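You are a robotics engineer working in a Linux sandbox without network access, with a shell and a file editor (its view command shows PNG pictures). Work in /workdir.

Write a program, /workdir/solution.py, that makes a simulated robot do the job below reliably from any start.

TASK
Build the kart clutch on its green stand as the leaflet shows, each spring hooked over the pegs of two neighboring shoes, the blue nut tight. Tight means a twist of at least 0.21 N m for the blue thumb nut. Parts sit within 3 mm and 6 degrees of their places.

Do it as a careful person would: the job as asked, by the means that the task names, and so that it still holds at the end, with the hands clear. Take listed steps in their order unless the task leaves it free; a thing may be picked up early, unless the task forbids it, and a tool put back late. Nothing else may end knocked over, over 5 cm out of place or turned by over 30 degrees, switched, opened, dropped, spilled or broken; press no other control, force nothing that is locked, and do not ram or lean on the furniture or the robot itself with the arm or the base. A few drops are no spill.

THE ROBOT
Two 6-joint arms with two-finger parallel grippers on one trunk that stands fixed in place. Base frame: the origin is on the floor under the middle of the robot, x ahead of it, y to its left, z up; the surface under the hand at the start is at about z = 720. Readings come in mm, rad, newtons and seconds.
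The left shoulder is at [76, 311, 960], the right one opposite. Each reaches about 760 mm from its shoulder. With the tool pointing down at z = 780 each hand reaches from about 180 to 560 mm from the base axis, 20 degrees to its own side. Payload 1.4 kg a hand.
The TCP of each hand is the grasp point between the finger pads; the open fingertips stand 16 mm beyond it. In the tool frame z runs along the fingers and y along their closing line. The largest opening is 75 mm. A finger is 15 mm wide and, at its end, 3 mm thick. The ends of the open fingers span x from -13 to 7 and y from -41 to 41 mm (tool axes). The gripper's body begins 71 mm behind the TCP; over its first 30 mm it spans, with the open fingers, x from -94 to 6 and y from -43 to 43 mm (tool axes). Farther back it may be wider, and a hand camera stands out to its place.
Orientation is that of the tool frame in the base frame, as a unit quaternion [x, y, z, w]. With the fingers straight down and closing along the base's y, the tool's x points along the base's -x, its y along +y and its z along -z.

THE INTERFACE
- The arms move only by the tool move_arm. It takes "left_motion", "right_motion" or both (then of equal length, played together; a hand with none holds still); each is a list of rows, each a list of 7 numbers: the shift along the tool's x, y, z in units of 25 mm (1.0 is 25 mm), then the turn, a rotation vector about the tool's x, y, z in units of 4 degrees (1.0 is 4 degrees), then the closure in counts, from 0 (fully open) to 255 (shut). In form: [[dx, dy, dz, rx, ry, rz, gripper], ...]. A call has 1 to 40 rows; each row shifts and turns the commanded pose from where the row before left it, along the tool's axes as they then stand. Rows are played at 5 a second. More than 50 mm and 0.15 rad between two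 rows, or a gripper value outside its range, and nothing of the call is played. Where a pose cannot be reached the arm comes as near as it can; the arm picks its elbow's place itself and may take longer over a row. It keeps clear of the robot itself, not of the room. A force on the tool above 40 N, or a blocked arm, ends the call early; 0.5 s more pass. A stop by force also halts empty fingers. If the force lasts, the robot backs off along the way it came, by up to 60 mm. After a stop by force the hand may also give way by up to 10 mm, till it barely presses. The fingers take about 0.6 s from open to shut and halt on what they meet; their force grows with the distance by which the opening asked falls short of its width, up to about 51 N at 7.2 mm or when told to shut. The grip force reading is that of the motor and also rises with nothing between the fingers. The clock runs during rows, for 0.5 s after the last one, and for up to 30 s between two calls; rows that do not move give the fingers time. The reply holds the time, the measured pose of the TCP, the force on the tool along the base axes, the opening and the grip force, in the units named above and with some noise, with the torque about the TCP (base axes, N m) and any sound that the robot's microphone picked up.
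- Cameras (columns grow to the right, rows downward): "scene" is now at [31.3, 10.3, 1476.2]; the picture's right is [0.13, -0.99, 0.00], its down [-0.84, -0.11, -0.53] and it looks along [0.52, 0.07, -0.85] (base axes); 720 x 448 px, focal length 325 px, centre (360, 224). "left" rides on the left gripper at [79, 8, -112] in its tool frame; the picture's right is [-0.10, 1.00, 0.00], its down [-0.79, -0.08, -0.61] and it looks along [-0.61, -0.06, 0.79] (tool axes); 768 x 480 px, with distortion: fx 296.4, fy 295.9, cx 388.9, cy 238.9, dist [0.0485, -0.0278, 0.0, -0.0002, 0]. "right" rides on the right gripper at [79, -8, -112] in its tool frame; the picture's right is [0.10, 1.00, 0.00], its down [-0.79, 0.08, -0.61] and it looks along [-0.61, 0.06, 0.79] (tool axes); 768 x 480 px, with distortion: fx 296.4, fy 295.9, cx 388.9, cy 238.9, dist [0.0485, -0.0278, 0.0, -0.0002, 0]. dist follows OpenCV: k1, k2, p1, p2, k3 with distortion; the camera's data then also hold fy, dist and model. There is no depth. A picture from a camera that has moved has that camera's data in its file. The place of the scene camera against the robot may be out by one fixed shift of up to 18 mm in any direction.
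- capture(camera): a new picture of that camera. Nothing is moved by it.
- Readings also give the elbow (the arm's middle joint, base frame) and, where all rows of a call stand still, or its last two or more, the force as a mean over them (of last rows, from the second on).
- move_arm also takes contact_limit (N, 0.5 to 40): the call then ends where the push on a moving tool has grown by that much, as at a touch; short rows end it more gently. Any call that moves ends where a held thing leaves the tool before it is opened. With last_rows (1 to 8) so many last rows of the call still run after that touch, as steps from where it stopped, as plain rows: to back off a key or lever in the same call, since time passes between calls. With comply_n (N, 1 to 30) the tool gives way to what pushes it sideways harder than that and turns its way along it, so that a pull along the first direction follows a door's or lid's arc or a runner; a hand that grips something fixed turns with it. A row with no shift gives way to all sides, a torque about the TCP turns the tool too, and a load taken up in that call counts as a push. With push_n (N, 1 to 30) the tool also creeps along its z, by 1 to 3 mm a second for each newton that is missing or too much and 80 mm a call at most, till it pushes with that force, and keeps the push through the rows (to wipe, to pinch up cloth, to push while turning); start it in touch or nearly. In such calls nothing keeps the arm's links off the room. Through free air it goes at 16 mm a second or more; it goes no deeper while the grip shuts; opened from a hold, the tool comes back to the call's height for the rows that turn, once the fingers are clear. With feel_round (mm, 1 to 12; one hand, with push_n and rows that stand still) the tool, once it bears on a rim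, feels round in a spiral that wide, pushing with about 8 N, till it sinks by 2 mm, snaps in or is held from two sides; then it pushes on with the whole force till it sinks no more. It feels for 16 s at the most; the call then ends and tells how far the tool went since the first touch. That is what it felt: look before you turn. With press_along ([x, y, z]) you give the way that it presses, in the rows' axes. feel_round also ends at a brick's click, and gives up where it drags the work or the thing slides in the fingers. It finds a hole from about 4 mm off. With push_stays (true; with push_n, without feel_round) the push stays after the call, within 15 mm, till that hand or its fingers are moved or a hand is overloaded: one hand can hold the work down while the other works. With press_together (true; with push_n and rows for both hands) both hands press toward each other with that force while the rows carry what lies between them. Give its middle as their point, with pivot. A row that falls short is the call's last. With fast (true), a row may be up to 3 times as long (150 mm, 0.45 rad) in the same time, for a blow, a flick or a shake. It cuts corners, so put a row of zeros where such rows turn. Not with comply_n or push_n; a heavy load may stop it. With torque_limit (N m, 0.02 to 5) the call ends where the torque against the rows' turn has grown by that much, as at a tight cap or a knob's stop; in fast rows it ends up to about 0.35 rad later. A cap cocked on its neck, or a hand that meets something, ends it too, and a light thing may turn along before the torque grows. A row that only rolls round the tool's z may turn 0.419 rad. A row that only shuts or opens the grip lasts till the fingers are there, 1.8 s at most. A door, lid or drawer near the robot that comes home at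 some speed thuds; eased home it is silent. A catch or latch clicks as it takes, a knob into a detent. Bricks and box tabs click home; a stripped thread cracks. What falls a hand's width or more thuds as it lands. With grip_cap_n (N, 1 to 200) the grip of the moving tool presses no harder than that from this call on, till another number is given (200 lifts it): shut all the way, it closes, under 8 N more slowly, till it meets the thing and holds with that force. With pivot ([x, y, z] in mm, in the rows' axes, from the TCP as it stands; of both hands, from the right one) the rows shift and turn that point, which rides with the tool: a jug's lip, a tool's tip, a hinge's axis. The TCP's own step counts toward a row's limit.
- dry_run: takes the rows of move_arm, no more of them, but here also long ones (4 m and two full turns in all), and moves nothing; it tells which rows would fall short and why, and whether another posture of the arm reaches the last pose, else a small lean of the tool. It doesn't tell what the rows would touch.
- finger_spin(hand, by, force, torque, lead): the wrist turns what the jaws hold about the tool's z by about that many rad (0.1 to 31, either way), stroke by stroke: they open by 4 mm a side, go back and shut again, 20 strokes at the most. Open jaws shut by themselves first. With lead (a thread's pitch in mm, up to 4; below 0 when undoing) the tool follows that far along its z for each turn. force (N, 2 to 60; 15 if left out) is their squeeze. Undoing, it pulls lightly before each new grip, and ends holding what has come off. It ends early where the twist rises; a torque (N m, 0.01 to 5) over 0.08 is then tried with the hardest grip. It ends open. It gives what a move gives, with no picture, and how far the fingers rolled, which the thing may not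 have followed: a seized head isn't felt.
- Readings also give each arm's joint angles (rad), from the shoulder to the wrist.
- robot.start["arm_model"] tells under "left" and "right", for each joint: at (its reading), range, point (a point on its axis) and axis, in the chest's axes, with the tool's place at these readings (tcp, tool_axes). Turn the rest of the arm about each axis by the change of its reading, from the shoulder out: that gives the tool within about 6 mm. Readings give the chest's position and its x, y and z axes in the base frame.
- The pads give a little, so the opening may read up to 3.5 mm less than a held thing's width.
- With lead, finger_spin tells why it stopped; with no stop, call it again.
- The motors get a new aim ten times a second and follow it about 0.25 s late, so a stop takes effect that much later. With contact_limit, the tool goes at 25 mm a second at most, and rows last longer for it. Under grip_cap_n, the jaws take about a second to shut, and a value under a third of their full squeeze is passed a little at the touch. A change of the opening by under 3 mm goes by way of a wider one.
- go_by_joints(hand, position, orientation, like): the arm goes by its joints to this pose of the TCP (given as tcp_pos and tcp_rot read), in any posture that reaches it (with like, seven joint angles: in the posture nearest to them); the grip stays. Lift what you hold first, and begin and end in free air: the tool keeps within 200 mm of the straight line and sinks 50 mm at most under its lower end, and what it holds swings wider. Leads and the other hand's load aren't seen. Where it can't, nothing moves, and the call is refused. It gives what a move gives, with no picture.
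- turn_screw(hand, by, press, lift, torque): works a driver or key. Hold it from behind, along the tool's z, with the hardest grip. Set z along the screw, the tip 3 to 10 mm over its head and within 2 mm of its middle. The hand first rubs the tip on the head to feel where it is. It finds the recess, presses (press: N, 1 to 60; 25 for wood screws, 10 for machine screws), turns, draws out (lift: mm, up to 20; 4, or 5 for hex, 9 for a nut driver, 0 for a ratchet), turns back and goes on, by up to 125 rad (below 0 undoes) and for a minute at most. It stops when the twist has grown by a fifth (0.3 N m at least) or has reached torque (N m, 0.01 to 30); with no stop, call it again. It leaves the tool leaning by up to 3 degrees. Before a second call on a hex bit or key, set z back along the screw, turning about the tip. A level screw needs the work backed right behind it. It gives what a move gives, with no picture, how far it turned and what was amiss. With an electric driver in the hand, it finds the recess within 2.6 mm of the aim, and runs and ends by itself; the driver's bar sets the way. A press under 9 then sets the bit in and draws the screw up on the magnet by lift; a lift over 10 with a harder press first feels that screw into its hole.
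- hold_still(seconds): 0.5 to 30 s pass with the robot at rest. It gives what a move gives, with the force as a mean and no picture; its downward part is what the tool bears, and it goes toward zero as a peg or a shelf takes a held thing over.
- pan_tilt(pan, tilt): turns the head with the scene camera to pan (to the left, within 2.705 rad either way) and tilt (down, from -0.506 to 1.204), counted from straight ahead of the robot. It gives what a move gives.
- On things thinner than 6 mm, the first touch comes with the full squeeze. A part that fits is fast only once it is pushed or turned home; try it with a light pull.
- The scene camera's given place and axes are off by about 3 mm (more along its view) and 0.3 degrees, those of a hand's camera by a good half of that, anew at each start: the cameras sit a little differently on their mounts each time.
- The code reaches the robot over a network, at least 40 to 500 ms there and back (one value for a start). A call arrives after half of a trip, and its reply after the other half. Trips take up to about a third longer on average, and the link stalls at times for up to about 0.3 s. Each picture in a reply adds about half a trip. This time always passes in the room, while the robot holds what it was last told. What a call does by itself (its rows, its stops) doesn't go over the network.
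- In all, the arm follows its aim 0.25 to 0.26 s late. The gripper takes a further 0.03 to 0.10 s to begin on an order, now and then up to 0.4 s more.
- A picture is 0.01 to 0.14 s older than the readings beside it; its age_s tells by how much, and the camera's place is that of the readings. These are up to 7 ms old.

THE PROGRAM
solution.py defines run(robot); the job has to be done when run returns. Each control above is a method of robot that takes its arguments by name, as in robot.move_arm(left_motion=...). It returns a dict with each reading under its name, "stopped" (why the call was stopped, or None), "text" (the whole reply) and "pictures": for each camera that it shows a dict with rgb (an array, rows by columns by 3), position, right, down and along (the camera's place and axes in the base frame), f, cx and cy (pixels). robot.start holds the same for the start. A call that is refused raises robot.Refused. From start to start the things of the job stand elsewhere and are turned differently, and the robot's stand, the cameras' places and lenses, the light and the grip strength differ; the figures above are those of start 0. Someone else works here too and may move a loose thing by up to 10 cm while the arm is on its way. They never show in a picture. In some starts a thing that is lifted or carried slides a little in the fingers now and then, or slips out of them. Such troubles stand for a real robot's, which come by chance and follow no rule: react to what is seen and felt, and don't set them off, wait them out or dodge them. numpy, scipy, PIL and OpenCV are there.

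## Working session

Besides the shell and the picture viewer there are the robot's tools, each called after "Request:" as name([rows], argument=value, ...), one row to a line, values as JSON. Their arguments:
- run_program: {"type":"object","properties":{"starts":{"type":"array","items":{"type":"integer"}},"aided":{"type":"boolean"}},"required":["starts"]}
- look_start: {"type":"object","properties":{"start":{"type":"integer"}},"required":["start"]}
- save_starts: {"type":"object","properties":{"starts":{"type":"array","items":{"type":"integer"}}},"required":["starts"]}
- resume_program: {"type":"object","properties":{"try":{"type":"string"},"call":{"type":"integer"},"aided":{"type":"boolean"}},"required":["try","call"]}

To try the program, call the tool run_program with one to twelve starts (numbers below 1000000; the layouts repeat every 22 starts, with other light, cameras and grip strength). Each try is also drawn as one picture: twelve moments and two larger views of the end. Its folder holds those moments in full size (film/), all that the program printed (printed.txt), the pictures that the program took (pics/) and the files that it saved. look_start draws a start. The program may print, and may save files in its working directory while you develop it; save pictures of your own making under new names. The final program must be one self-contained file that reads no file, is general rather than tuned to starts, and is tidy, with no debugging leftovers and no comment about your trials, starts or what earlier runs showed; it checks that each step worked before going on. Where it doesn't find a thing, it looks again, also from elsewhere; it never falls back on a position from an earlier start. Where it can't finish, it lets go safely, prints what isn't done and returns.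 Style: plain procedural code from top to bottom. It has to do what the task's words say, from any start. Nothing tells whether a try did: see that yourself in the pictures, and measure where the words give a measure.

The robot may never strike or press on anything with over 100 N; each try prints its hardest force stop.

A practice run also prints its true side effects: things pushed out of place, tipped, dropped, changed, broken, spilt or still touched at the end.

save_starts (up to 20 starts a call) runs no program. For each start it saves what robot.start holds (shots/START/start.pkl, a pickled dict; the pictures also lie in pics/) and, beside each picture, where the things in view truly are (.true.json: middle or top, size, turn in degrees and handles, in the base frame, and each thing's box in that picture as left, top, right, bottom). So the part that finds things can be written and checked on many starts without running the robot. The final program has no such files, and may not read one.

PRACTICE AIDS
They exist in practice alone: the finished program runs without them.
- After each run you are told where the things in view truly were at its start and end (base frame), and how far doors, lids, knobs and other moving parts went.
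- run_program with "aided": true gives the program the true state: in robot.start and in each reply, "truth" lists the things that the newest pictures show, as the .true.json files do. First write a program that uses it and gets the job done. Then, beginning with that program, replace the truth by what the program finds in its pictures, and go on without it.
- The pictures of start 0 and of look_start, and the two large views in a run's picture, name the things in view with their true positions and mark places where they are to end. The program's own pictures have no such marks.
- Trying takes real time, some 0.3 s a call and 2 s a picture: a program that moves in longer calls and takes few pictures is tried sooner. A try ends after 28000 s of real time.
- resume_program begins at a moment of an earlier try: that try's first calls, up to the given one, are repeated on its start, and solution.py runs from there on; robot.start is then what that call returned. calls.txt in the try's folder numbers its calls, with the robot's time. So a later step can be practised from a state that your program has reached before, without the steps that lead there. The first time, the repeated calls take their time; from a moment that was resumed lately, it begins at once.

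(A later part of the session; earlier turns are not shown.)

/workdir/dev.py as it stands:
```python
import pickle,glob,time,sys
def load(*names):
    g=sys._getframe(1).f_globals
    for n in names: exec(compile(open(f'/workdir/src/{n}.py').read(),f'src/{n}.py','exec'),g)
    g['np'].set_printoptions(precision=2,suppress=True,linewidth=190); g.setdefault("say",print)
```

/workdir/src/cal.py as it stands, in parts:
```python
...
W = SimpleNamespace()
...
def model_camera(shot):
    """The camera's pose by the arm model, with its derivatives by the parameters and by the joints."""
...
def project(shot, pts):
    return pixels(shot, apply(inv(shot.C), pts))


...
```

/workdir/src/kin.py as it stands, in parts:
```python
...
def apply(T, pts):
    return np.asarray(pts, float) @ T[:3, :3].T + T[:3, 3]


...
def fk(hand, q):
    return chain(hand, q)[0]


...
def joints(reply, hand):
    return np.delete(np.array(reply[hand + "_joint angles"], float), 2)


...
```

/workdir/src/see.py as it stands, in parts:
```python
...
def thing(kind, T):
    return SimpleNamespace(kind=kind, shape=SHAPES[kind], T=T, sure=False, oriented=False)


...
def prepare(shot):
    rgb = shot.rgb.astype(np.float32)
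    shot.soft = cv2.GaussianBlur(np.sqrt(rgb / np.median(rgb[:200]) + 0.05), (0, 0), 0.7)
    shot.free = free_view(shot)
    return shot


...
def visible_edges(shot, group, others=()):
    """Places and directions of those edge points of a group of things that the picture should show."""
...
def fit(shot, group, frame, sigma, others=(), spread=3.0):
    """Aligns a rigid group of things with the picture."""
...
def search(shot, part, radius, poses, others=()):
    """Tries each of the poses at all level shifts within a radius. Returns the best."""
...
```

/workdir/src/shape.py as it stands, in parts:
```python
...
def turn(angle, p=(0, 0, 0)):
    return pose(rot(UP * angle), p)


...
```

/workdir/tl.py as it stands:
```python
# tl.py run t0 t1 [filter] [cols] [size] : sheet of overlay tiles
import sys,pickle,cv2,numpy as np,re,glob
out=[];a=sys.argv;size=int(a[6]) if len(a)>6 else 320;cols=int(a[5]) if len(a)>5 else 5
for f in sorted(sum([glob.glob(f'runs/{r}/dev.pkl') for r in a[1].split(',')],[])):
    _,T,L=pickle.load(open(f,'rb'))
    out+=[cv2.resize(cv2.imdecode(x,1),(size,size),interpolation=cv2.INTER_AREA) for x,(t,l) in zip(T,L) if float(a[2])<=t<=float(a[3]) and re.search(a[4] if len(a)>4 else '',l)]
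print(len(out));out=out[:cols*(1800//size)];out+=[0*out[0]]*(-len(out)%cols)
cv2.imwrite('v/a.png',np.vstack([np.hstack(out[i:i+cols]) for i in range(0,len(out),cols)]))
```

View /workdir/v/a.png

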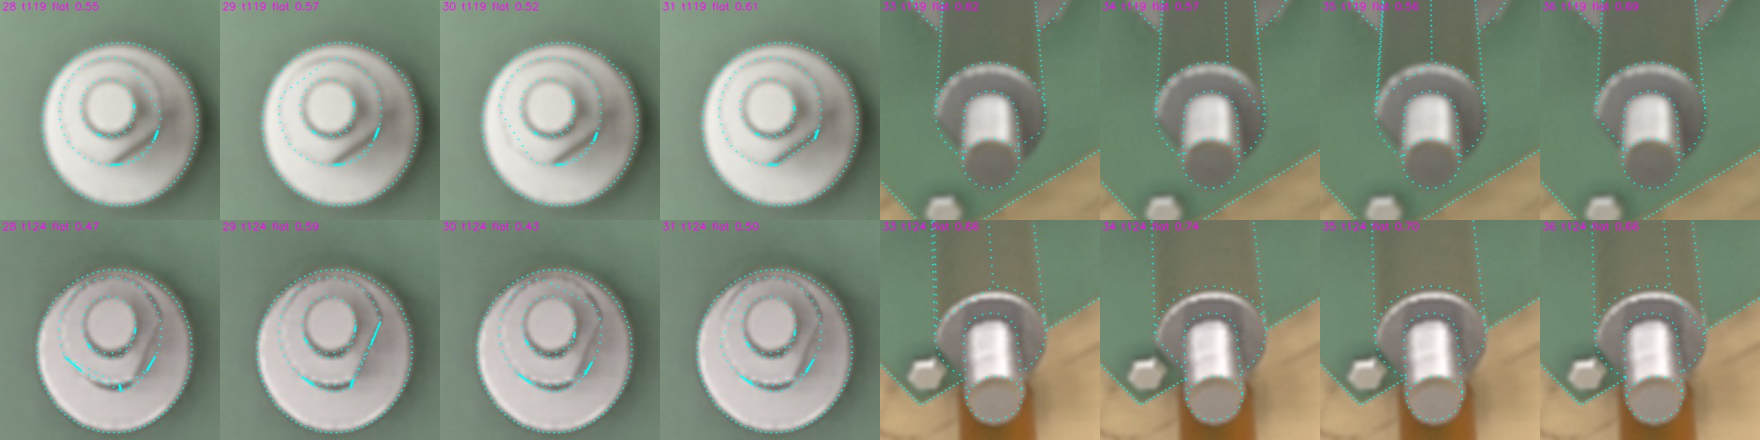

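Request:
run_program(starts=[2,5])

```text
start 2: the program ran to its end; ended at 297 s after 195 calls; force stops 0; side effects: cl shoe2 is still touched; picture: runs/009_start2/film.png
truly, at the start (base frame, mm): black spacer middle [353.0, 403.0, 724.0], turned 67.0 degrees; drive plate middle [322.0, 27.0, 729.0], turned 35.0 degrees; clutch shoe middle [550.0, -88.0, 732.0], turned -153.0 degrees; brass weight middle [563.0, -283.0, 736.0], turned -44.0 degrees; red spring middle [408.0, -232.0, 735.0], turned -89.0 degrees; clutch shoe middle [441.0, -101.0, 732.0], turned -15.0 degrees; red spring middle [458.0, -232.0, 735.0], turned -89.0 degrees; clutch shoe middle [435.0, -6.0, 732.0], turned 160.0 degrees; brass weight middle [634.0, -371.0, 732.0], turned -180.0 degrees; red spring middle [508.0, -231.0, 735.0], turned -89.0 degrees; clutch shoe middle [311.0, -139.0, 732.0], turned 170.0 degrees; red spring middle [558.0, -231.0, 735.0], turned -89.0 degrees; bronze bush middle [453.0, 478.0, 740.0], turned -125.0 degrees; gold grease guard middle [389.0, 266.0, 725.0], turned 138.0 degrees; clutch drum middle [609.0, 55.0, 745.0], turned 28.0 degrees; thrust washer middle [483.0, -279.0, 733.0], turned -89.0 degrees
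truly, at the end (base frame, mm): drive plate middle [460.0, 100.0, 767.0], turned -90.0 degrees; clutch shoe middle [550.0, -88.0, 732.0], turned -153.0 degrees; brass weight middle [563.0, -283.0, 736.0], turned -44.0 degrees; red spring middle [408.0, -232.0, 735.0], turned -89.0 degrees; clutch shoe middle [441.0, -101.0, 732.0], turned -15.0 degrees; brass weight middle [647.0, -94.0, 732.0], turned -25.0 degrees; red spring middle [458.0, -232.0, 735.0], turned -89.0 degrees; clutch shoe middle [435.0, 99.0, 787.0], turned -180.0 degrees; brass weight middle [634.0, -371.0, 732.0], turned -180.0 degrees; red spring middle [508.0, -231.0, 735.0], turned -89.0 degrees; clutch shoe middle [311.0, -139.0, 732.0], turned 170.0 degrees; brass weight middle [623.0, -278.0, 732.0], turned 138.0 degrees; red spring middle [558.0, -231.0, 735.0], turned -89.0 degrees; gold grease guard middle [389.0, 266.0, 725.0], turned 138.0 degrees; clutch drum middle [609.0, 55.0, 745.0], turned 28.0 degrees; thrust washer middle [483.0, -279.0, 733.0], turned -89.0 degrees
Traceback (most recent call last):
  File "solution.py", line 1566, in run
    try: real_run(robot)
         ~~~~~~~~^^^^^^^
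  File "solution.py", line 1513, in run
    advance(this)
    ~~~~~~~^^^^^^
  File "solution.py", line 1488, in advance
    return deliver(hand, seats)
  File "solution.py", line 1476, in deliver
    mount(hand, plan)
    ~~~~~^^^^^^^^^^^^
  File "solution.py", line 1461, in mount
    raise Setback("the %s does not go on" % this.kind)
<run_path>.Setback: the shoe does not go on

start 5: the program ran to its end; ended at 322 s after 201 calls; force stops 0; side effects: cl shoe1 is still touched; picture: runs/009_start5/film.png
truly, at the start (base frame, mm): black spacer middle [424.0, 318.0, 724.0], turned -102.0 degrees; drive plate middle [295.0, 137.0, 729.0], turned -157.0 degrees; clutch shoe middle [442.0, -108.0, 732.0], turned 66.0 degrees; red spring middle [415.0, -295.0, 735.0], turned -90.0 degrees; clutch shoe middle [435.0, -446.0, 732.0], turned 164.0 degrees; brass weight middle [706.0, -368.0, 732.0], turned -20.0 degrees; red spring middle [465.0, -295.0, 735.0], turned -90.0 degrees; clutch shoe middle [580.0, -98.0, 732.0], turned 109.0 degrees; brass weight middle [619.0, -21.0, 732.0], turned 38.0 degrees; red spring middle [515.0, -295.0, 735.0], turned -90.0 degrees; clutch shoe middle [246.0, -241.0, 732.0], turned -148.0 degrees; brass weight middle [376.0, -119.0, 732.0], turned 139.0 degrees; red spring middle [565.0, -295.0, 735.0], turned -90.0 degrees; bronze bush middle [545.0, 1.0, 740.0], turned 87.0 degrees; gold grease guard middle [267.0, 340.0, 725.0], turned -109.0 degrees; clutch drum middle [610.0, 178.0, 745.0], turned -137.0 degrees
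truly, at the end (base frame, mm): drive plate middle [460.0, 50.0, 767.0], turned -92.0 degrees; clutch shoe middle [442.0, -108.0, 732.0], turned 66.0 degrees; brass weight middle [616.0, -152.0, 732.0], turned -26.0 degrees; clutch shoe middle [429.0, 52.0, 787.0], turned -179.0 degrees; brass weight middle [706.0, -368.0, 732.0], turned -20.0 degrees; clutch shoe middle [580.0, -98.0, 732.0], turned 109.0 degrees; red spring middle [515.0, -295.0, 735.0], turned -90.0 degrees; clutch shoe middle [246.0, -241.0, 732.0], turned -148.0 degrees; brass weight middle [376.0, -119.0, 732.0], turned 139.0 degrees; red spring middle [565.0, -295.0, 735.0], turned -90.0 degrees; bronze bush middle [545.0, 1.0, 740.0], turned 87.0 degrees; gold grease guard middle [267.0, 340.0, 725.0], turned -109.0 degrees; clutch drum middle [610.0, 178.0, 745.0], turned -137.0 degrees; blue thumb nut middle [447.0, 391.0, 728.0], turned 60.0 degrees; parts board middle [490.0, -295.0, 727.0], turned -90.0 degrees; leaflet middle [841.0, 126.0, 853.0], turned -102.0 degrees
Traceback (most recent call last):
  File "solution.py", line 1566, in run
    try: real_run(robot)
         ~~~~~~~~^^^^^^^
  File "solution.py", line 1513, in run
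    advance(this)
    ~~~~~~~^^^^^^
  File "solution.py", line 1488, in advance
    return deliver(hand, seats)
  File "solution.py", line 1476, in deliver
    mount(hand, plan)
    ~~~~~^^^^^^^^^^^^
  File "solution.py", line 1461, in mount
    raise Setback("the %s does not go on" % this.kind)
<run_path>.Setback: the shoe does not go on
```

```bash
cd /workdir; grep -v settle runs/009_start2/log.txt | head -48; grep -v settle runs/009_start5/log.txt | sed -n '5,32p'; grep settle runs/009_start2/log.txt | head -12; python3 tl.py '009_start2' 120 300 'stand|held|track (sp|pl|sh)' 5 360
```

```text
  43 mount left [ 1.19 -1.34  0.02] 0.9646518695595881
  79 mount right [-0.87 -0.27 -2.48] 0.9723347541891693
  79 calibrated {'left': np.int64(9), 'right': np.int64(9)}
  79 head [-20.36  -2.2   -0.66] -1.360046697659558 [4.6, 1.9, 2.1, 1.9, 3.7, 1.3]
 120 flat stand [1.17 1.11 1.07 1.24] -1.2365829835394055
 120 # 46 spacer
 120 pick spacer [344.13 399.11 719.46] left w 29.6 tilt 12 way 15 cost 0.5
 132   down [0.55 0.14 1.23]
 134   grip 28.0 29.6 49.8 [0.89 0.36 1.2 ]
 135   held 0.29 [ 1.86 -0.2  -1.54] [-0.    0.26  0.  ] opening 28.1
 135 # 58 spacer
 135 mount spacer 0 cost 0.3 psi -31
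 139   stand 0.65 [444.54  90.51 720.95] [ 3.14 -0.37 -1.39] [-0.11  0.12  0.  ]
 139   held 0.28 [ 1.72 -0.02 -0.42] [0.08 0.06 0.  ] opening 28.1
 141   stand 0.61 [444.72  91.79 720.64] [-1.27  0.3  -0.31] [-0.26  0.12 -0.07]
 141   held 0.31 [ 1.4  -0.25 -0.22] [0.01 0.15 0.  ] opening 28.1
 145   peck [-0.02  0.17  3.05] [ 0.76 -0.79  2.6 ]
 149   peck [-0.37  0.05  3.23] [ 0.18 -0.14  2.11]
 155   peck [ 3.8  -3.27  3.53] [ 3.89 -1.95 -4.01]
 158   slid [ 3.68 -1.76  4.91] 1
 160 STOP left stopped in row 4 (left hand): the held thing left the tool; the commanded pose is now the measured one t: 159.8
left_tcp_pos: [458.4, 94.5, 775.2]
left_tcp_rot: [0.267, 0.954, -0.037, 0.129]
left_ft_force: [1.3, -0.8, 1.3]
left_wrist_torque: [0.06, 0.08, 0.02]
left_opening: 37.9
left_grasp_force: 3.1
left_joint angles: [0.475, 0.796, 0.0, 1.539, 0.539, 1.55, -0.068]
left_elbow: [243.5, 204.5, 1144.3]
 160   stand 0.55 [444.74  93.32 722.37] [-1.51  0.19  1.73] [-0.45  0.14  0.03]
 160 # 78 plate
 170 flat plate [1.34 1.25 1.4  1.71] 122.44681766453525
 170 pick plate [304.34  21.85 720.91] left w 27.2 tilt 0 way 345 cost 0.7
 184   down [ 2.24 -1.53  0.22]
 186   grip 26.6 27.2 49.9 [ 2.3  -1.24  0.13]
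 187   held 0.51 [-3.18  0.53 -0.11] [0.07 0.34 0.8 ] opening 26.6
 187 # 97 plate
 187 mount plate 0 cost 0.4 psi -107
 193   stand 0.80 [444.39  92.74 719.5 ] [ 0.35 -0.83 -2.87] [ 0.02 -0.09  0.03]
 193   held 0.60 [-0.02 -0.13 -0.31] [ 0.03 -0.24 -0.55] opening 26.6
 195   stand 0.76 [444.02  92.35 720.49] [ 0.4  -0.2   0.99] [-0.14 -0.08  0.1 ]
 195   held 0.59 [-0.01 -0.04 -0.08] [ 0.08 -0.22 -0.05] opening 26.6
 201   peck [1.73 1.15 3.58] [2.1  0.69 3.1 ]
 206   peck [1.33 0.22 4.53] [ 0.81 -0.78 -5.65]
 209   slid [1.1  0.34 4.58] 0
 212   stand 0.55 [444.28  92.05 723.63] [0.46 0.08 3.15] [ 0.04  0.08 -0.13]
 212 # 115 shoe
 212 pick shoe [414.71 -10.55 720.49] left w 30.4 tilt 12 way 180 cost 0.5
 125 flat stand [1.38 1.17 1.16 1.18] -90.3342496554419
 125 # 46 spacer
 125 pick spacer [432.49 314.23 719.72] left w 29.6 tilt 12 way 0 cost 0.5
 136   down [-0.3   0.13  1.02]
 137   grip 28.0 29.6 55.1 [-0.29  0.08  0.96]
 139   held 0.70 [ 3.57 -0.52 -2.43] [0.05 0.15 0.  ] opening 28.0
 139 # 56 spacer
 139 mount spacer 0 cost 0.3 psi -30
 143   stand 0.68 [466.93  45.33 722.2 ] [1.5  0.75 0.78] [-0.2   0.11 -0.13]
 143   held 0.71 [ 0.13 -0.07  0.07] [-0.01  1.06 -0.  ] opening 28.0
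 145   stand 0.66 [466.12  45.65 721.88] [-0.26 -0.63 -0.32] [-0.38  0.17  0.05]
 145   held 0.63 [-0.66  0.07  0.75] [0.06 0.39 0.  ] opening 28.0
 151   peck [-0.19  3.54  1.11] [-0.81  3.22 -0.24]
 156   peck [-0.34 -0.41  3.06] [-0.11  0.15 -0.35]
 159   peck [ 0.1  -0.    0.87] [-0.83  0.79 -0.28]
 164   peck [-0.37  0.38  0.53] [ 0.06  0.57 -0.32]
 169   peck [-0.46  0.76  0.47] [-1.11  1.47  0.46]
 175   peck [0.77 0.82 2.01] [ 1.61 -0.01 -4.67]
 178   slid [1.97 0.28 3.07] 1
 180   stand 0.56 [467.12  47.29 723.35] [-1.7   0.92  1.47] [-0.32  0.1   0.09]
 180 # 91 plate
 190 flat plate [1.22 1.2  1.8  1.3 ] 21.275318744148784
 190 pick plate [301.06 134.89 720.69] left w 27.2 tilt 12 way 90 cost 0.5
 204   down [-2.35  2.45 -0.24]
 205   grip 27.6 27.2 54.9 [-0.98  1.7  -0.21]
 207   held 0.64 [ 2.36 -0.36  0.5 ] [-0.4  -0.48 -0.04] opening 27.6
 207 # 110 plate
 207 mount plate 0 cost 0.2 psi -0
 131   settle 0.7/-5.3 2.2/2.6 1.2/0.7 0.7/-1.9 [-0.43  0.49 -1.86]
 144   settle 1.0/-1.1 0.2/-1.0 [ 0.03 -0.17 -1.05]
 148   settle 0.6/-2.2 0.6/-1.5 0.4/-1.2 [ 0.37 -0.05 -1.23]
 153   settle 0.5/-1.8 1.0/-1.1 2.0/-0.9 [-3.78  3.27 -1.53]
 183   settle 4.6/-3.1 0.2/4.1 2.0/3.6 1.2/-0.6 1.3/0.5 0.9/1.6 [-0.68 -0.38  0.47]
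 199   settle 2.2/-2.2 1.2/-1.8 2.0/-1.8 [-1.71 -1.12 -1.56]
 205   settle 1.4/-2.9 2.1/-1.6 1.5/-0.6 [-1.29 -0.21 -2.52]
 225   settle 4.5/-6.7 0.9/3.3 5.2/5.1 3.3/2.3 1.5/0.9 3.5/-0.8 [-0.25  1.44 -0.08]
 238   settle 0.8/-3.1 1.2/-1.5 1.1/-1.4 [-0.04  1.01 -1.23]
 243   settle 1.1/-1.0 1.0/-1.1 1.0/-0.9 [-0.07  0.99 -0.93]
 248   settle 1.5/-1.0 1.4/-1.0 1.3/-1.0 [-0.26  1.07 -0.92]
 254   settle 1.5/-1.0 1.5/-1.0 1.5/-1.2 [-0.55  1.3  -1.06]
25
```

View /workdir/v/a.png

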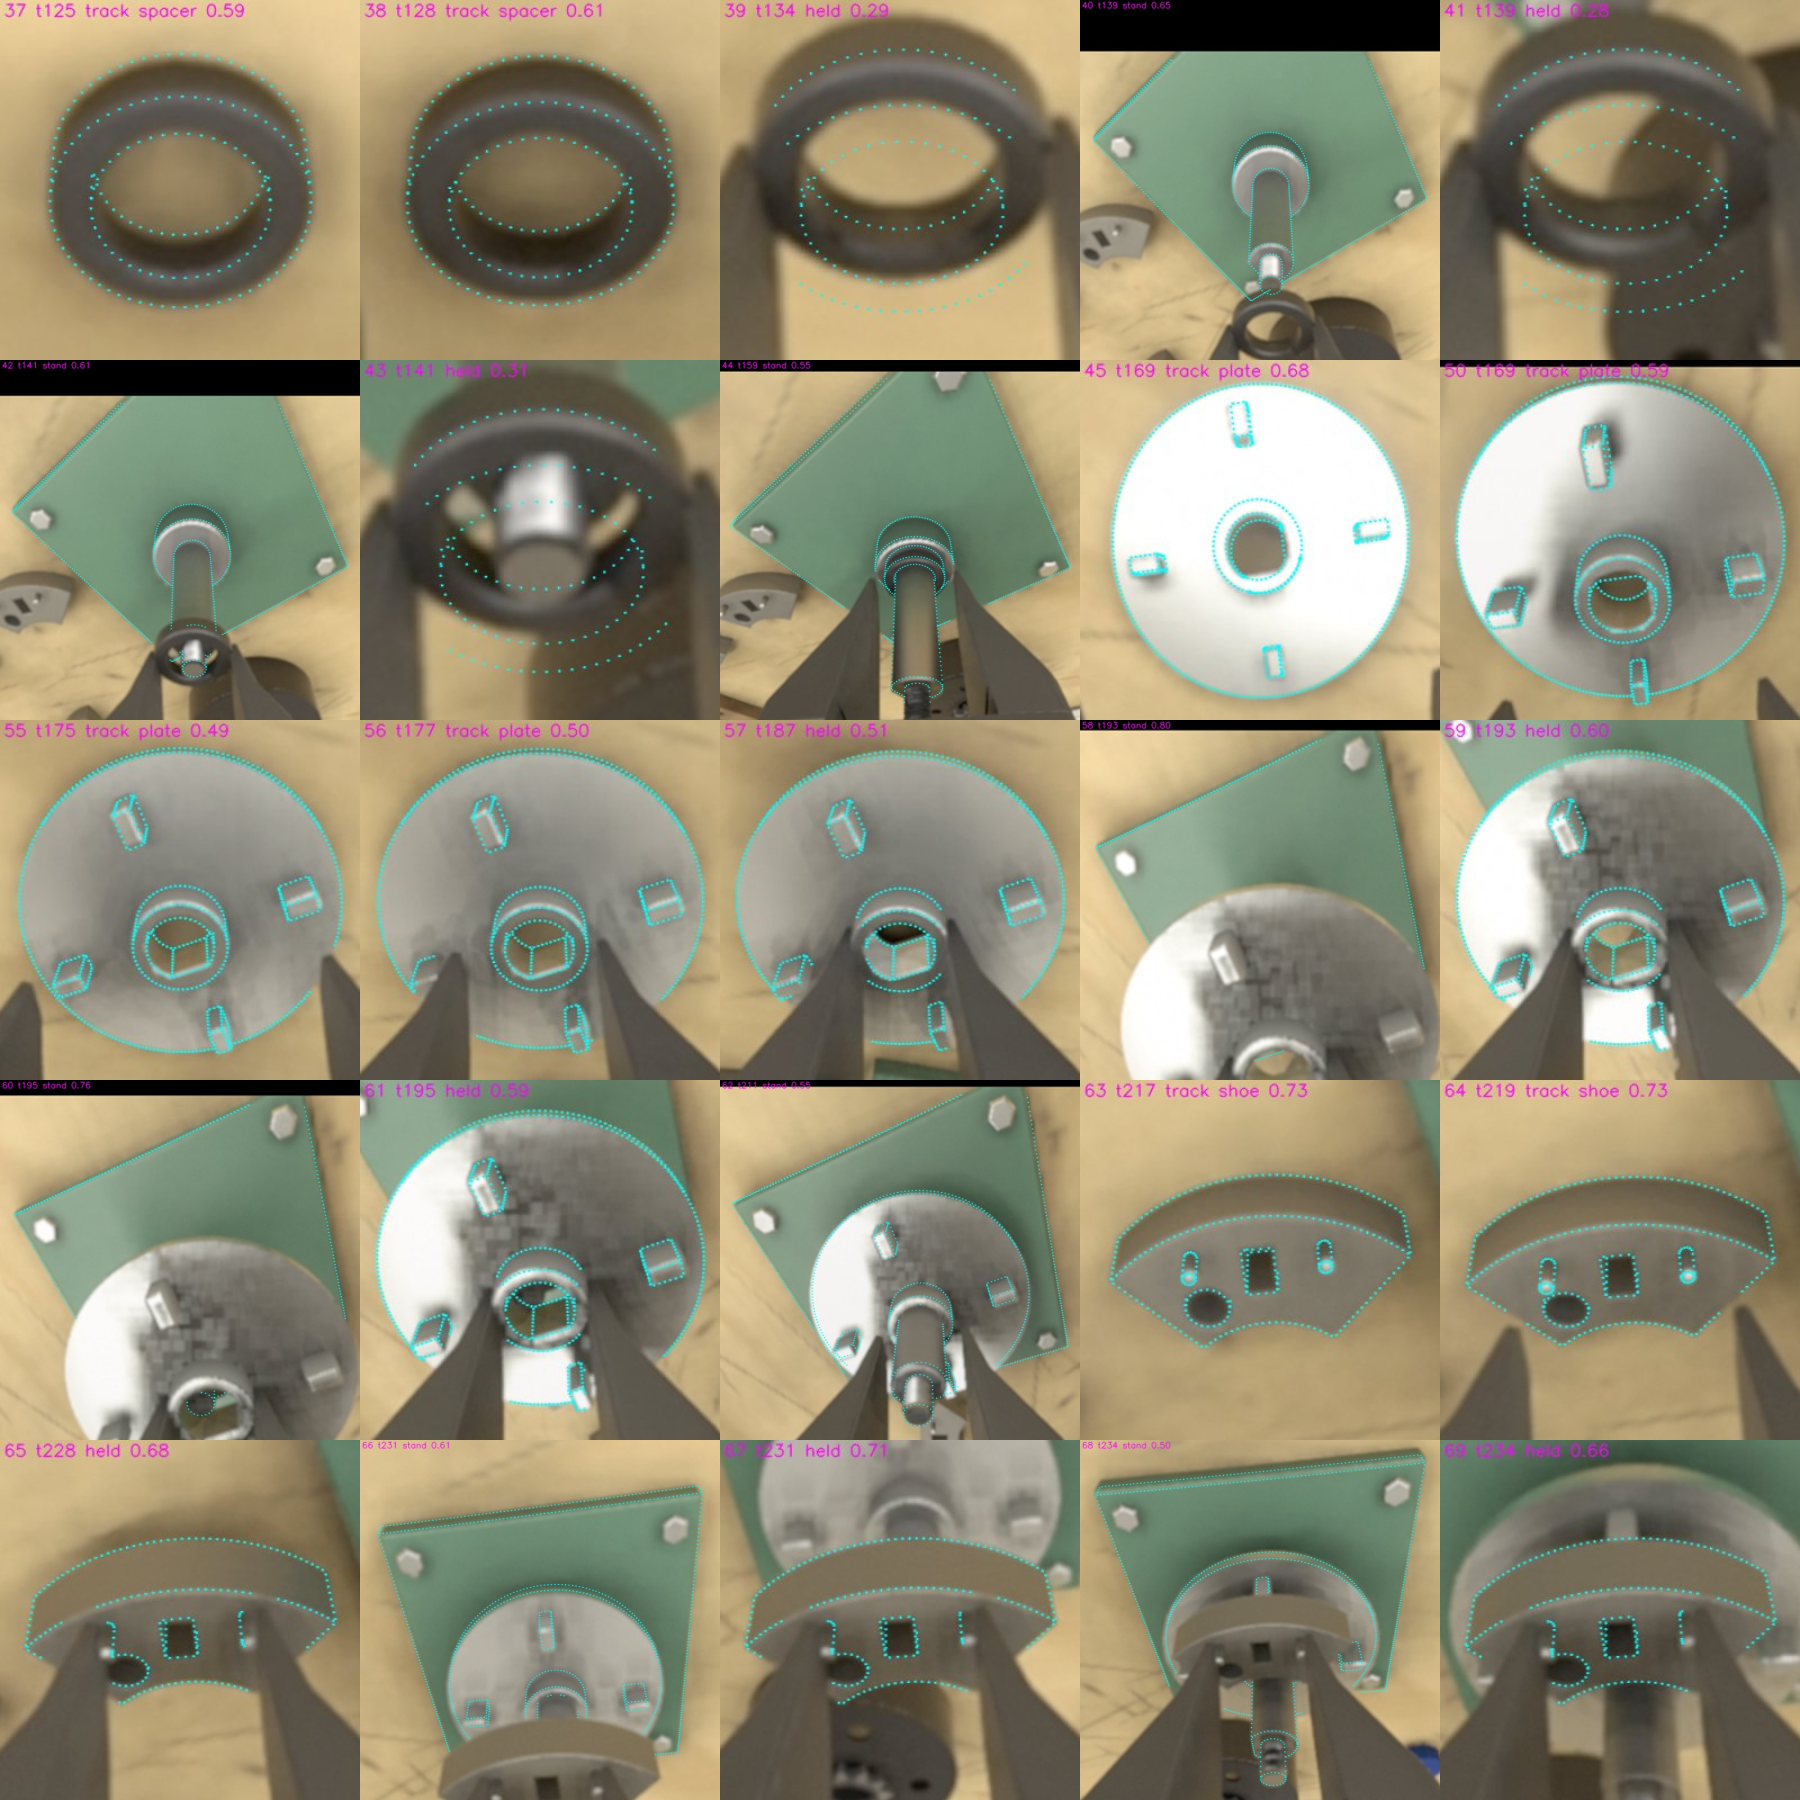

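```bash
cd /workdir; cat src/x3.py | sed -n 18,45p; cat dims2.py; python3 - <<'E'
from dev import *
load('kin','cal')
log,fr,scene=pickle.load(open('runs/006_start2/log3.pkl','rb'))
print(len(fr),[type(x) for x in fr[0]])
np.set_printoptions(precision=1)
prev=None
for f in fr[:46]:
    print(*[ (x*1e3 if isinstance(x,np.ndarray) else '') for x in [f[-1]-f[-2] if isinstance(f[-1],np.ndarray) else 0]], [type(x).__name__ for x in f] if prev is None else '');prev=1
E
```

```text
    def play(h,qs,name,goal):
        r=robot.move_arm(**{h+'_motion':qrows(h,[ik(h,cmd[h])]+list(qs),0)}); cmd[h]=fk(h,qs[-1]); r.pop('truth',None)
        fr.append((name,goal,qs[-1],r)); return r
    park={h:survey_pose(h,220,560,960,0,0,0) for h in SIDE}
    for h in SIDE: go(h,park[h])
    for pan,tilt in ((0.1,1.0),):
        robot.pan_tilt(pan=pan,tilt=tilt);p=robot.capture(camera='scene');scene.append((p['pictures']['scene'],p['truth']))
    for h in SIDE:
        for v in SURVEY:
            T=survey_pose(h,*v);r=go(h,T);p=robot.capture(camera=h)
            log.append(('cal',h,r,p['pictures'][h],p['truth'],ik(h,T)))
        if h=='left':
            T0=survey_pose(h,450,100,870,10,0,0);b=np.array([5,20,17,14,11,14])*1e-3
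            def at(dx,dy,dz): return ik(h,pose(None,[dx,dy,dz])@T0)
            go(h,fk(h,at(0,0,30)))
            sg=np.sign(at(0,0,0)-at(0,0,10))*[0,1,1,1,0,0]
            for dx,dy in ((0,0),(0,0),(0,0),(1,0),(0,0),(0,1)):
                lat=np.array([1,0,0,0,1,1])
                up=[at(dx,dy,z)-b*sg-2*b*lat for z in (10,20,25,25)]
                dn=[at(dx,dy,z)+b*sg+b*lat for z in (25,20,15,10,5,0,0)]
                play(h,up+dn,'stroke',at(dx,dy,0))
            for z in (-2,-4,-6,-8,-10): play(h,[at(0,1,z)+b*sg+b*lat]*2,'step',at(0,1,z))
            for amps in ([1.5,1.4,1.3,1.2,1.1,1,.9,.8],np.repeat([1.3,1.2,1.1,1,.9,.8],2),[2.2,2.1,2,1.9,1.8,1.7,1.6,1.5,1.4,1.3,1.2,1.1,1,.9]):
                for d in ((0,0,0),(2,0,0),(2,2,0),(0,0,-2),(0,0,0)):
                    sign=[(-1)**(i//2 if len(amps)==12 else i) for i in range(len(amps))]
                    q=at(*d);play(h,[q+b*a*s_*[1,1,-1,1,1,1] for a,s_ in zip(amps,sign)]+[q],'dither%d'%len(amps),q)
        go(h,park[h])
    pickle.dump((log,fr,scene),open('log3.pkl','wb'))
from dims import *
def sprocket(ro,ri,n=12):
    a=np.arange(4*n)//4*2*np.pi/n+np.tile([-.36,-.07,.07,.36],n)*2*np.pi/n
    return np.c_[np.cos(a),np.sin(a)]*np.tile([ri,ro,ro,ri],n)[:,None]
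MK={
'stand':(lambda a,t,cr,ch,sr,fl,sh,tr,th:solid(prism(oblong(a,a),0,t),prism(arc(cr),t,ch),prism(dee(sr,fl),ch,sh),prism(arc(tr),sh,th)),dict(a=130.1,t=10.1,cr=20.1,ch=25.3,sr=9.51,fl=7.1,sh=92.2,tr=4.8,th=106.1)),
'spacer':(lambda o,i,h:solid(*ring(o,i,h)),dict(o=15.01,i=10.1,h=8.1)),
'bush':(lambda o,i,h:solid(*ring(o,i,h)),dict(o=12.51,i=10.1,h=40.1)),
'washer':(lambda o,i,h:solid(*ring(o,i,h)),dict(o=15.01,i=5.51,h=2.9)),
'nut':(lambda o,i,h:solid(*ring(o,i,h)),dict(o=16.1,i=5.01,h=14.1)),
'guard':(lambda o,t,ho,hi,h:solid(prism(arc(o),0,t),prism(arc(ho),t,h),prism(arc(hi),0,h,hole=True)),dict(o=46.01,t=2.01,ho=16.1,hi=13.01,h=10.1)),
'drum':(lambda o,t,ho,hi,h:solid(prism(arc(o),0,t),prism(arc(ho),h-3,h),prism(arc(hi),0,h,hole=True)),dict(o=53.01,t=34.01,ho=16.1,hi=13.01,h=50.1)),
'plate':(lambda o,t,ho,hi,fl,h,ll,lw,lr,lh:solid(prism(arc(o),0,t),prism(arc(ho),t,h),prism(dee(hi,fl),0,h,hole=True),*[prism(oblong(ll,lw,(lr,0))@rot(UP*a)[:2,:2].T,t,lh) for a in QUARTERS]),dict(o=48.01,t=5.1,ho=13.3,hi=9.9,fl=7.5,h=18.01,ll=9.01,lw=4.51,lr=35,lh=18.01)),
'shoe':(lambda o,i,sp,h,sl,sw,sx,pr,px,py,gr,gx,gy,gh:solid(prism(np.vstack([arc(o,(-LUG,0),sp),arc(i,(-LUG,0),sp)[::-1]]),0,h),prism(oblong(sl,sw,(sx,0)),0,h,hole=True),prism(arc(pr,(px,py)),0,h,hole=True),prism(arc(gr,(gx,gy)),h,gh),prism(arc(gr,(gx,-gy)),h,gh)),dict(o=48.01,i=22.01,sp=42.01,h=16.1,sl=11.01,sw=6.4,sx=0,pr=4.85,px=-7,py=12,gr=1.5,gx=5,gy=14.4,gh=24.01)),
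'spring':(lambda r,l,e,o,i:solid(prism(arc(r),-l,l,frame=pose(rot([0,math.pi/2,0]),[0,0,4])),*[prism(arc(q,(x,0)),3.8,4.2,hole=q<3.3) for x in (-e,e) for q in (o,i)]),dict(r=3.6,l=12.01,e=18.8,o=4.01,i=2.7)),
}
def refine(kind,R,fixed=(),zs=.5):
    mk,d=MK[kind];names=list(d);x=np.array(list(d.values()),float);x0=x.copy();n=len(x)
    sig=np.array([.05 if k in fixed else 1.5 for k in names]);z0=[guess[kind][2]]*len(R)
    for it in range(8):
        sh=SHAPES[kind]=mk(*x);D=[]
        for k in range(n):
            y=x.copy();y[k]+=1e-5;D.append((mk(*y).points-sh.points)/1e-5)
        D=np.array(D);N=n+6*len(R);H=np.zeros((N,N));g=np.zeros(N);H[:n,:n]=np.diag(sig**-2.);g[:n]=(x0-x)/sig**2
        for i,(s,p) in enumerate(R):
            p.shape=sh;P,A,at=visible_edges(s,[p]);off,cl,ac=edge_offsets(s,P,A,1.5 if it<3 else 1.);uv=project(s,P)
            sl=np.stack([((project(s,P+.1*a)-uv)*ac).sum(1)*10 for a in p.T[:3,:3].T],1)
            J=np.zeros((len(P),N));J[:,:n]=np.einsum('knj,nj->nk',D[:,at],sl);J[:,n+6*i:n+6*i+6]=np.c_[sl,np.cross(sh.points[at],sl)]
            w=cl/(1+off**2)**2/.7**2;H+=J.T@(J*w[:,None]);g+=J.T@(w*off)
            pr=np.array([9,9,zs,.003,.003,.1 if kind in('plate','shoe','spring','stand') else 1e-4])**-2.;k=n+6*i;H[k:k+6,k:k+6]+=np.diag(pr)
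            g[k+2]+=pr[2]*(z0[i]-p.T[2,3]);g[k+3:k+5]+=pr[3]*np.cross(UP,p.T[2,:3])[:2]
        dx=np.linalg.solve(H,g);x+=dx[:n]
        for i,(s,p) in enumerate(R): k=n+6*i;p.T=p.T@pose(rot(dx[k+3:k+6]),dx[k:k+3])
    sd=np.sqrt(np.diag(np.linalg.inv(H)))
    print(kind,' '.join('%s=%.2f(%.2f)'%(a,b,c) for a,b,c in zip(names,x,sd)),[round(p.T[2,3],1) for s,p in R])
if __name__=='__main__':
    t=[]
    for kind,fx in dict(stand=(),plate=('o',),shoe=(),spacer=('h',),bush=('h',),washer=('h',),nut=(),guard=('o',),drum=('o',),spring=()).items():
        SHAPES[kind]=MK[kind][0](*MK[kind][1].values())
        R=fitall([kind]);refine(kind,R,fx)
        if kind in('spacer','bush','washer','guard','spring'): t+=[draw(s,[p]) for s,p in R]
    sheet(t,'v/a.png',5)
26 [<class 'str'>, <class 'numpy.ndarray'>, <class 'numpy.ndarray'>, <class 'dict'>]
 ['str', 'ndarray', 'ndarray', 'dict']
 
 
 
 
 
 
 
 
 
 
 
 
 
 
 
 
 
 
 
 
 
 
 
 
 
```

```bash
cd /workdir; cat > t32.py <<'E'
from dev import *
load('kin','cal','shape','hand','see','find','mot','know','dbg')
S,out,W.model,W.mount,W.model_cov,press=pickle.load(open('runs/007_start2/log4.pkl','rb'))
for s in S: s.opening=75;s.C=model_camera(s)[0]
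V=[prepare(s) for n,s in out if n=='stand' or n=='drum' or n=='plate']+[prepare(s) for s in S]
st=thing('stand',turn(-math.pi/2,(450,95,720)));W.things=[st]
R=[]
for s in V:
    if not hasattr(s,'opening'): s.opening=75
    uv=project(s,apply(st.T,[[0,0,0],[0,0,105]]));d=s.C[:3,3]-[450,95,760]
    if (uv<20).any() or (uv>[740,460]).any() or not all(s.free[int(v),int(u)] for u,v in uv): continue
    el=math.degrees(math.asin(d[2]/np.linalg.norm(d)))
    if el>58 or np.linalg.norm(d)>330: continue
    p=thing('stand',search(s,st,25,[st.T]));m,a=fit(s,[p],p.T,[3,3,.1,.003,.003,.02]);p.T=m@p.T;print(el,np.linalg.norm(d),a,p.T[:3,3])
    c=project(s,apply(p.T,[0,0,50]));h=np.linalg.norm(uv[0]-uv[1])*.75;sc=300/h
    M=np.array([[sc,0,300-sc*c[0]],[0,sc,300-sc*c[1]]]);im=cv2.warpAffine(s.rgb,M,(600,600),flags=cv2.INTER_CUBIC);im=(255*(im/255.)**.7).astype(np.uint8)
    for q in project(s,visible_edges(s,[p])[0])@M[:,:2].T+M[:,2]: cv2.circle(im,tuple(np.round(q*16).astype(int)),12,(0,255,255),-1,cv2.LINE_AA,4)
    R.append(im[::-1,::-1,::-1])
R=R[:6]+[0*R[0]]*(6-len(R[:6]));cv2.imwrite('v/a.png',np.vstack([np.hstack(R[:3]),np.hstack(R[3:])]))
E
python3 t32.py; python3 - <<'E'
from dev import *
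load('kin','cal')
np.set_printoptions(precision=1)
for n in (2,5):
  log,fr,scene=pickle.load(open(f'runs/006_start{n}/log3.pkl','rb'))
  for name,goal,last,r in fr:
    print(name,(joints(r,'left')-goal)*1e3,np.array(r['left_tcp_pos'])-fk('left',goal)[:3,3])
E
```

```text
23.680355258157576 218.14052911655165 0.40423679248987016 [448.73  93.63 720.06]
48.933053707498686 198.33178374436056 0.6127632876772149 [445.08  92.85 720.02]
stroke [ 2.1  0.9 -6.6  3.6  0.2  5. ] [ 0.1 -1.5  1.4]
stroke [ 2.1  0.9 -7.6  3.6  0.2 -0. ] [ 0.8 -1.3  1.4]
stroke [ 1.1 -2.1  7.4 -5.4 -1.8 -0. ] [-1.  -0.5 -0.7]
stroke [ 0.2 -5.9  1.9  0.9  0.4 -1. ] [-0.1 -0.2  2.1]
stroke [-0.9 -2.1  9.4 -3.4  0.2 -0. ] [-1.5  1.  -1.5]
stroke [ 1.1 -0.1  6.1 -2.   0.5 -0.1] [-1.4 -0.1 -1.5]
step [ 1.1 -1.8  2.8 -4.1  0.5 -0.1] [-0.5 -0.6 -0.1]
step [ 1.1 -1.4  4.6 -6.2  0.5 -0.1] [-0.3 -1.  -0. ]
step [ 3.1 -3.2  2.4 -4.3  0.5 -0.1] [-0.1 -1.   1. ]
step [ 1.1 -5.   9.4 -8.5  0.5 -0.1] [-0.9 -0.4 -0.1]
step [ 1.1 -6.8 11.4 -7.6  0.5 -0.1] [-0.8 -0.3  0.2]
dither8 [ -2.9  -2.1  18.4 -12.4   0.2  -0. ] [-1.4  1.6 -3.7]
dither8 [-2.8 -9.8  8.5 -7.8 -1.4 -0. ] [0.5 0.5 2. ]
dither8 [ 0.1 -5.9  1.8 -5.  -0.8  2.8] [ 0.5 -0.3  1.9]
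dither8 [-2.9 -1.7  1.1  1.5  0.2 -2. ] [0.4 0.9 0.8]
dither8 [-0.9 -0.1  4.4 -2.4  0.2 -2. ] [-0.3  0.9 -0.7]
dither12 [-0.9 -0.1 11.4 -7.4  0.2 -2. ] [-1.   1.2 -2.7]
dither12 [-0.8 -0.8 -1.5 -0.8  0.6  2. ] [0.2 0.  0.5]
dither12 [ 0.1  3.1  1.8 -1.   1.2 -3.2] [-0.8  0.2 -1.7]
dither12 [-2.9  5.3 -4.9  1.5  0.2 -0. ] [ 1.1  0.3 -0.9]
dither12 [-0.9  6.9 -6.6  3.6  0.2 -2. ] [ 0.3  0.4 -1.3]
dither14 [-2.9  6.9  6.4 -3.4  0.2 -0. ] [-1.   1.5 -4.2]
dither14 [-0.8  0.2  3.5 -1.8  2.6  2. ] [-0.2  0.7 -1.4]
dither14 [ 1.1  4.1  5.8 -1.   3.2  0.8] [-1.4  0.3 -3.1]
dither14 [-2.9  6.3 -0.9  1.5  2.2 -0. ] [ 0.1  1.2 -2.5]
dither14 [-0.9  7.9 -0.6 -0.4  2.2 -0. ] [-0.1  1.1 -3.4]
stroke [ 4.1 -9.1 13.4 -9.4  3.2  3. ] [-1.4 -0.7  0.6]
stroke [ 4.1 -4.1  0.4  1.6  0.2  2. ] [-1.  -1.4  1.4]
stroke [ 2.1 -2.1  6.4 -2.4  0.2  2. ] [-1.4 -0.5 -0.9]
stroke [ 3.2 -5.9 10.9 -5.1  5.4  3. ] [-1.7  0.3 -0.5]
stroke [ 2.1 -2.1  4.4 -2.4  2.2 -0. ] [-1.  -0.1 -0.2]
stroke [ 1.1 -0.1  8.1 -8.  -1.5 -0.1] [-0.9 -0.4 -1.6]
step [ 1.1 -1.8  9.8 -8.1 -1.5 -0.1] [-1.  -0.2 -1.5]
step [ 1.1 -3.4 11.6 -8.2 -1.5 -0.1] [-1.5 -0.1 -1.3]
step [ 1.1 -5.2  6.4 -4.3 -1.5 -0.1] [-0.6 -0.7  0.4]
step [ 1.1 -5.   4.4 -6.5 -1.5 -0.1] [ 0.  -0.7  1.1]
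step [ 1.1 -5.8  8.4 -6.6 -1.5 -0.1] [-0.6 -0.6  0.7]
dither8 [ -2.9   2.9  11.4 -10.4  -1.8  -2. ] [-0.5  0.7 -4.1]
dither8 [ -0.8  -4.8  19.5 -12.8  -1.4  -0. ] [-1.9  0.7 -2.9]
dither8 [ 1.1 -0.9  8.8 -6.  -0.8  0.8] [-1.2 -0.2 -1.9]
dither8 [-0.9  1.3  1.1 -0.5 -1.8 -3. ] [ 0.1  0.6 -0.7]
dither8 [-0.9  2.9  6.4 -7.4 -1.8 -2. ] [ 0.2  0.8 -2.7]
dither12 [-0.9  2.9  6.4 -3.4  0.2 -2. ] [-0.8  0.7 -2.9]
dither12 [-0.8 -0.8  1.5 -1.8  0.6 -1. ] [0.2 0.4 0.1]
dither12 [ 1.1  1.1  6.8 -5.   1.2 -1.2] [-1.   0.1 -2.4]
dither12 [-0.9  3.3  4.1 -2.5  2.2 -2. ] [-0.4  1.4 -2.1]
dither12 [-0.9  4.9  4.4 -3.4  2.2 -2. ] [-0.4  1.3 -3. ]
dither14 [-0.9  4.9  6.4 -5.4  2.2 -0. ] [-0.7  1.4 -3.5]
dither14 [-0.8 -0.8  3.5 -1.8  3.6  2. ] [-0.1  0.9 -0.1]
dither14 [ 1.1  3.1  5.8 -3.   3.2  0.8] [-1.   0.2 -2.2]
dither14 [-0.9  3.3  2.1 -0.5  2.2 -0. ] [-0.5  1.  -2. ]
dither14 [-0.9  4.9  6.4 -5.4  3.2  2. ] [-0.4  1.2 -3.3]
```

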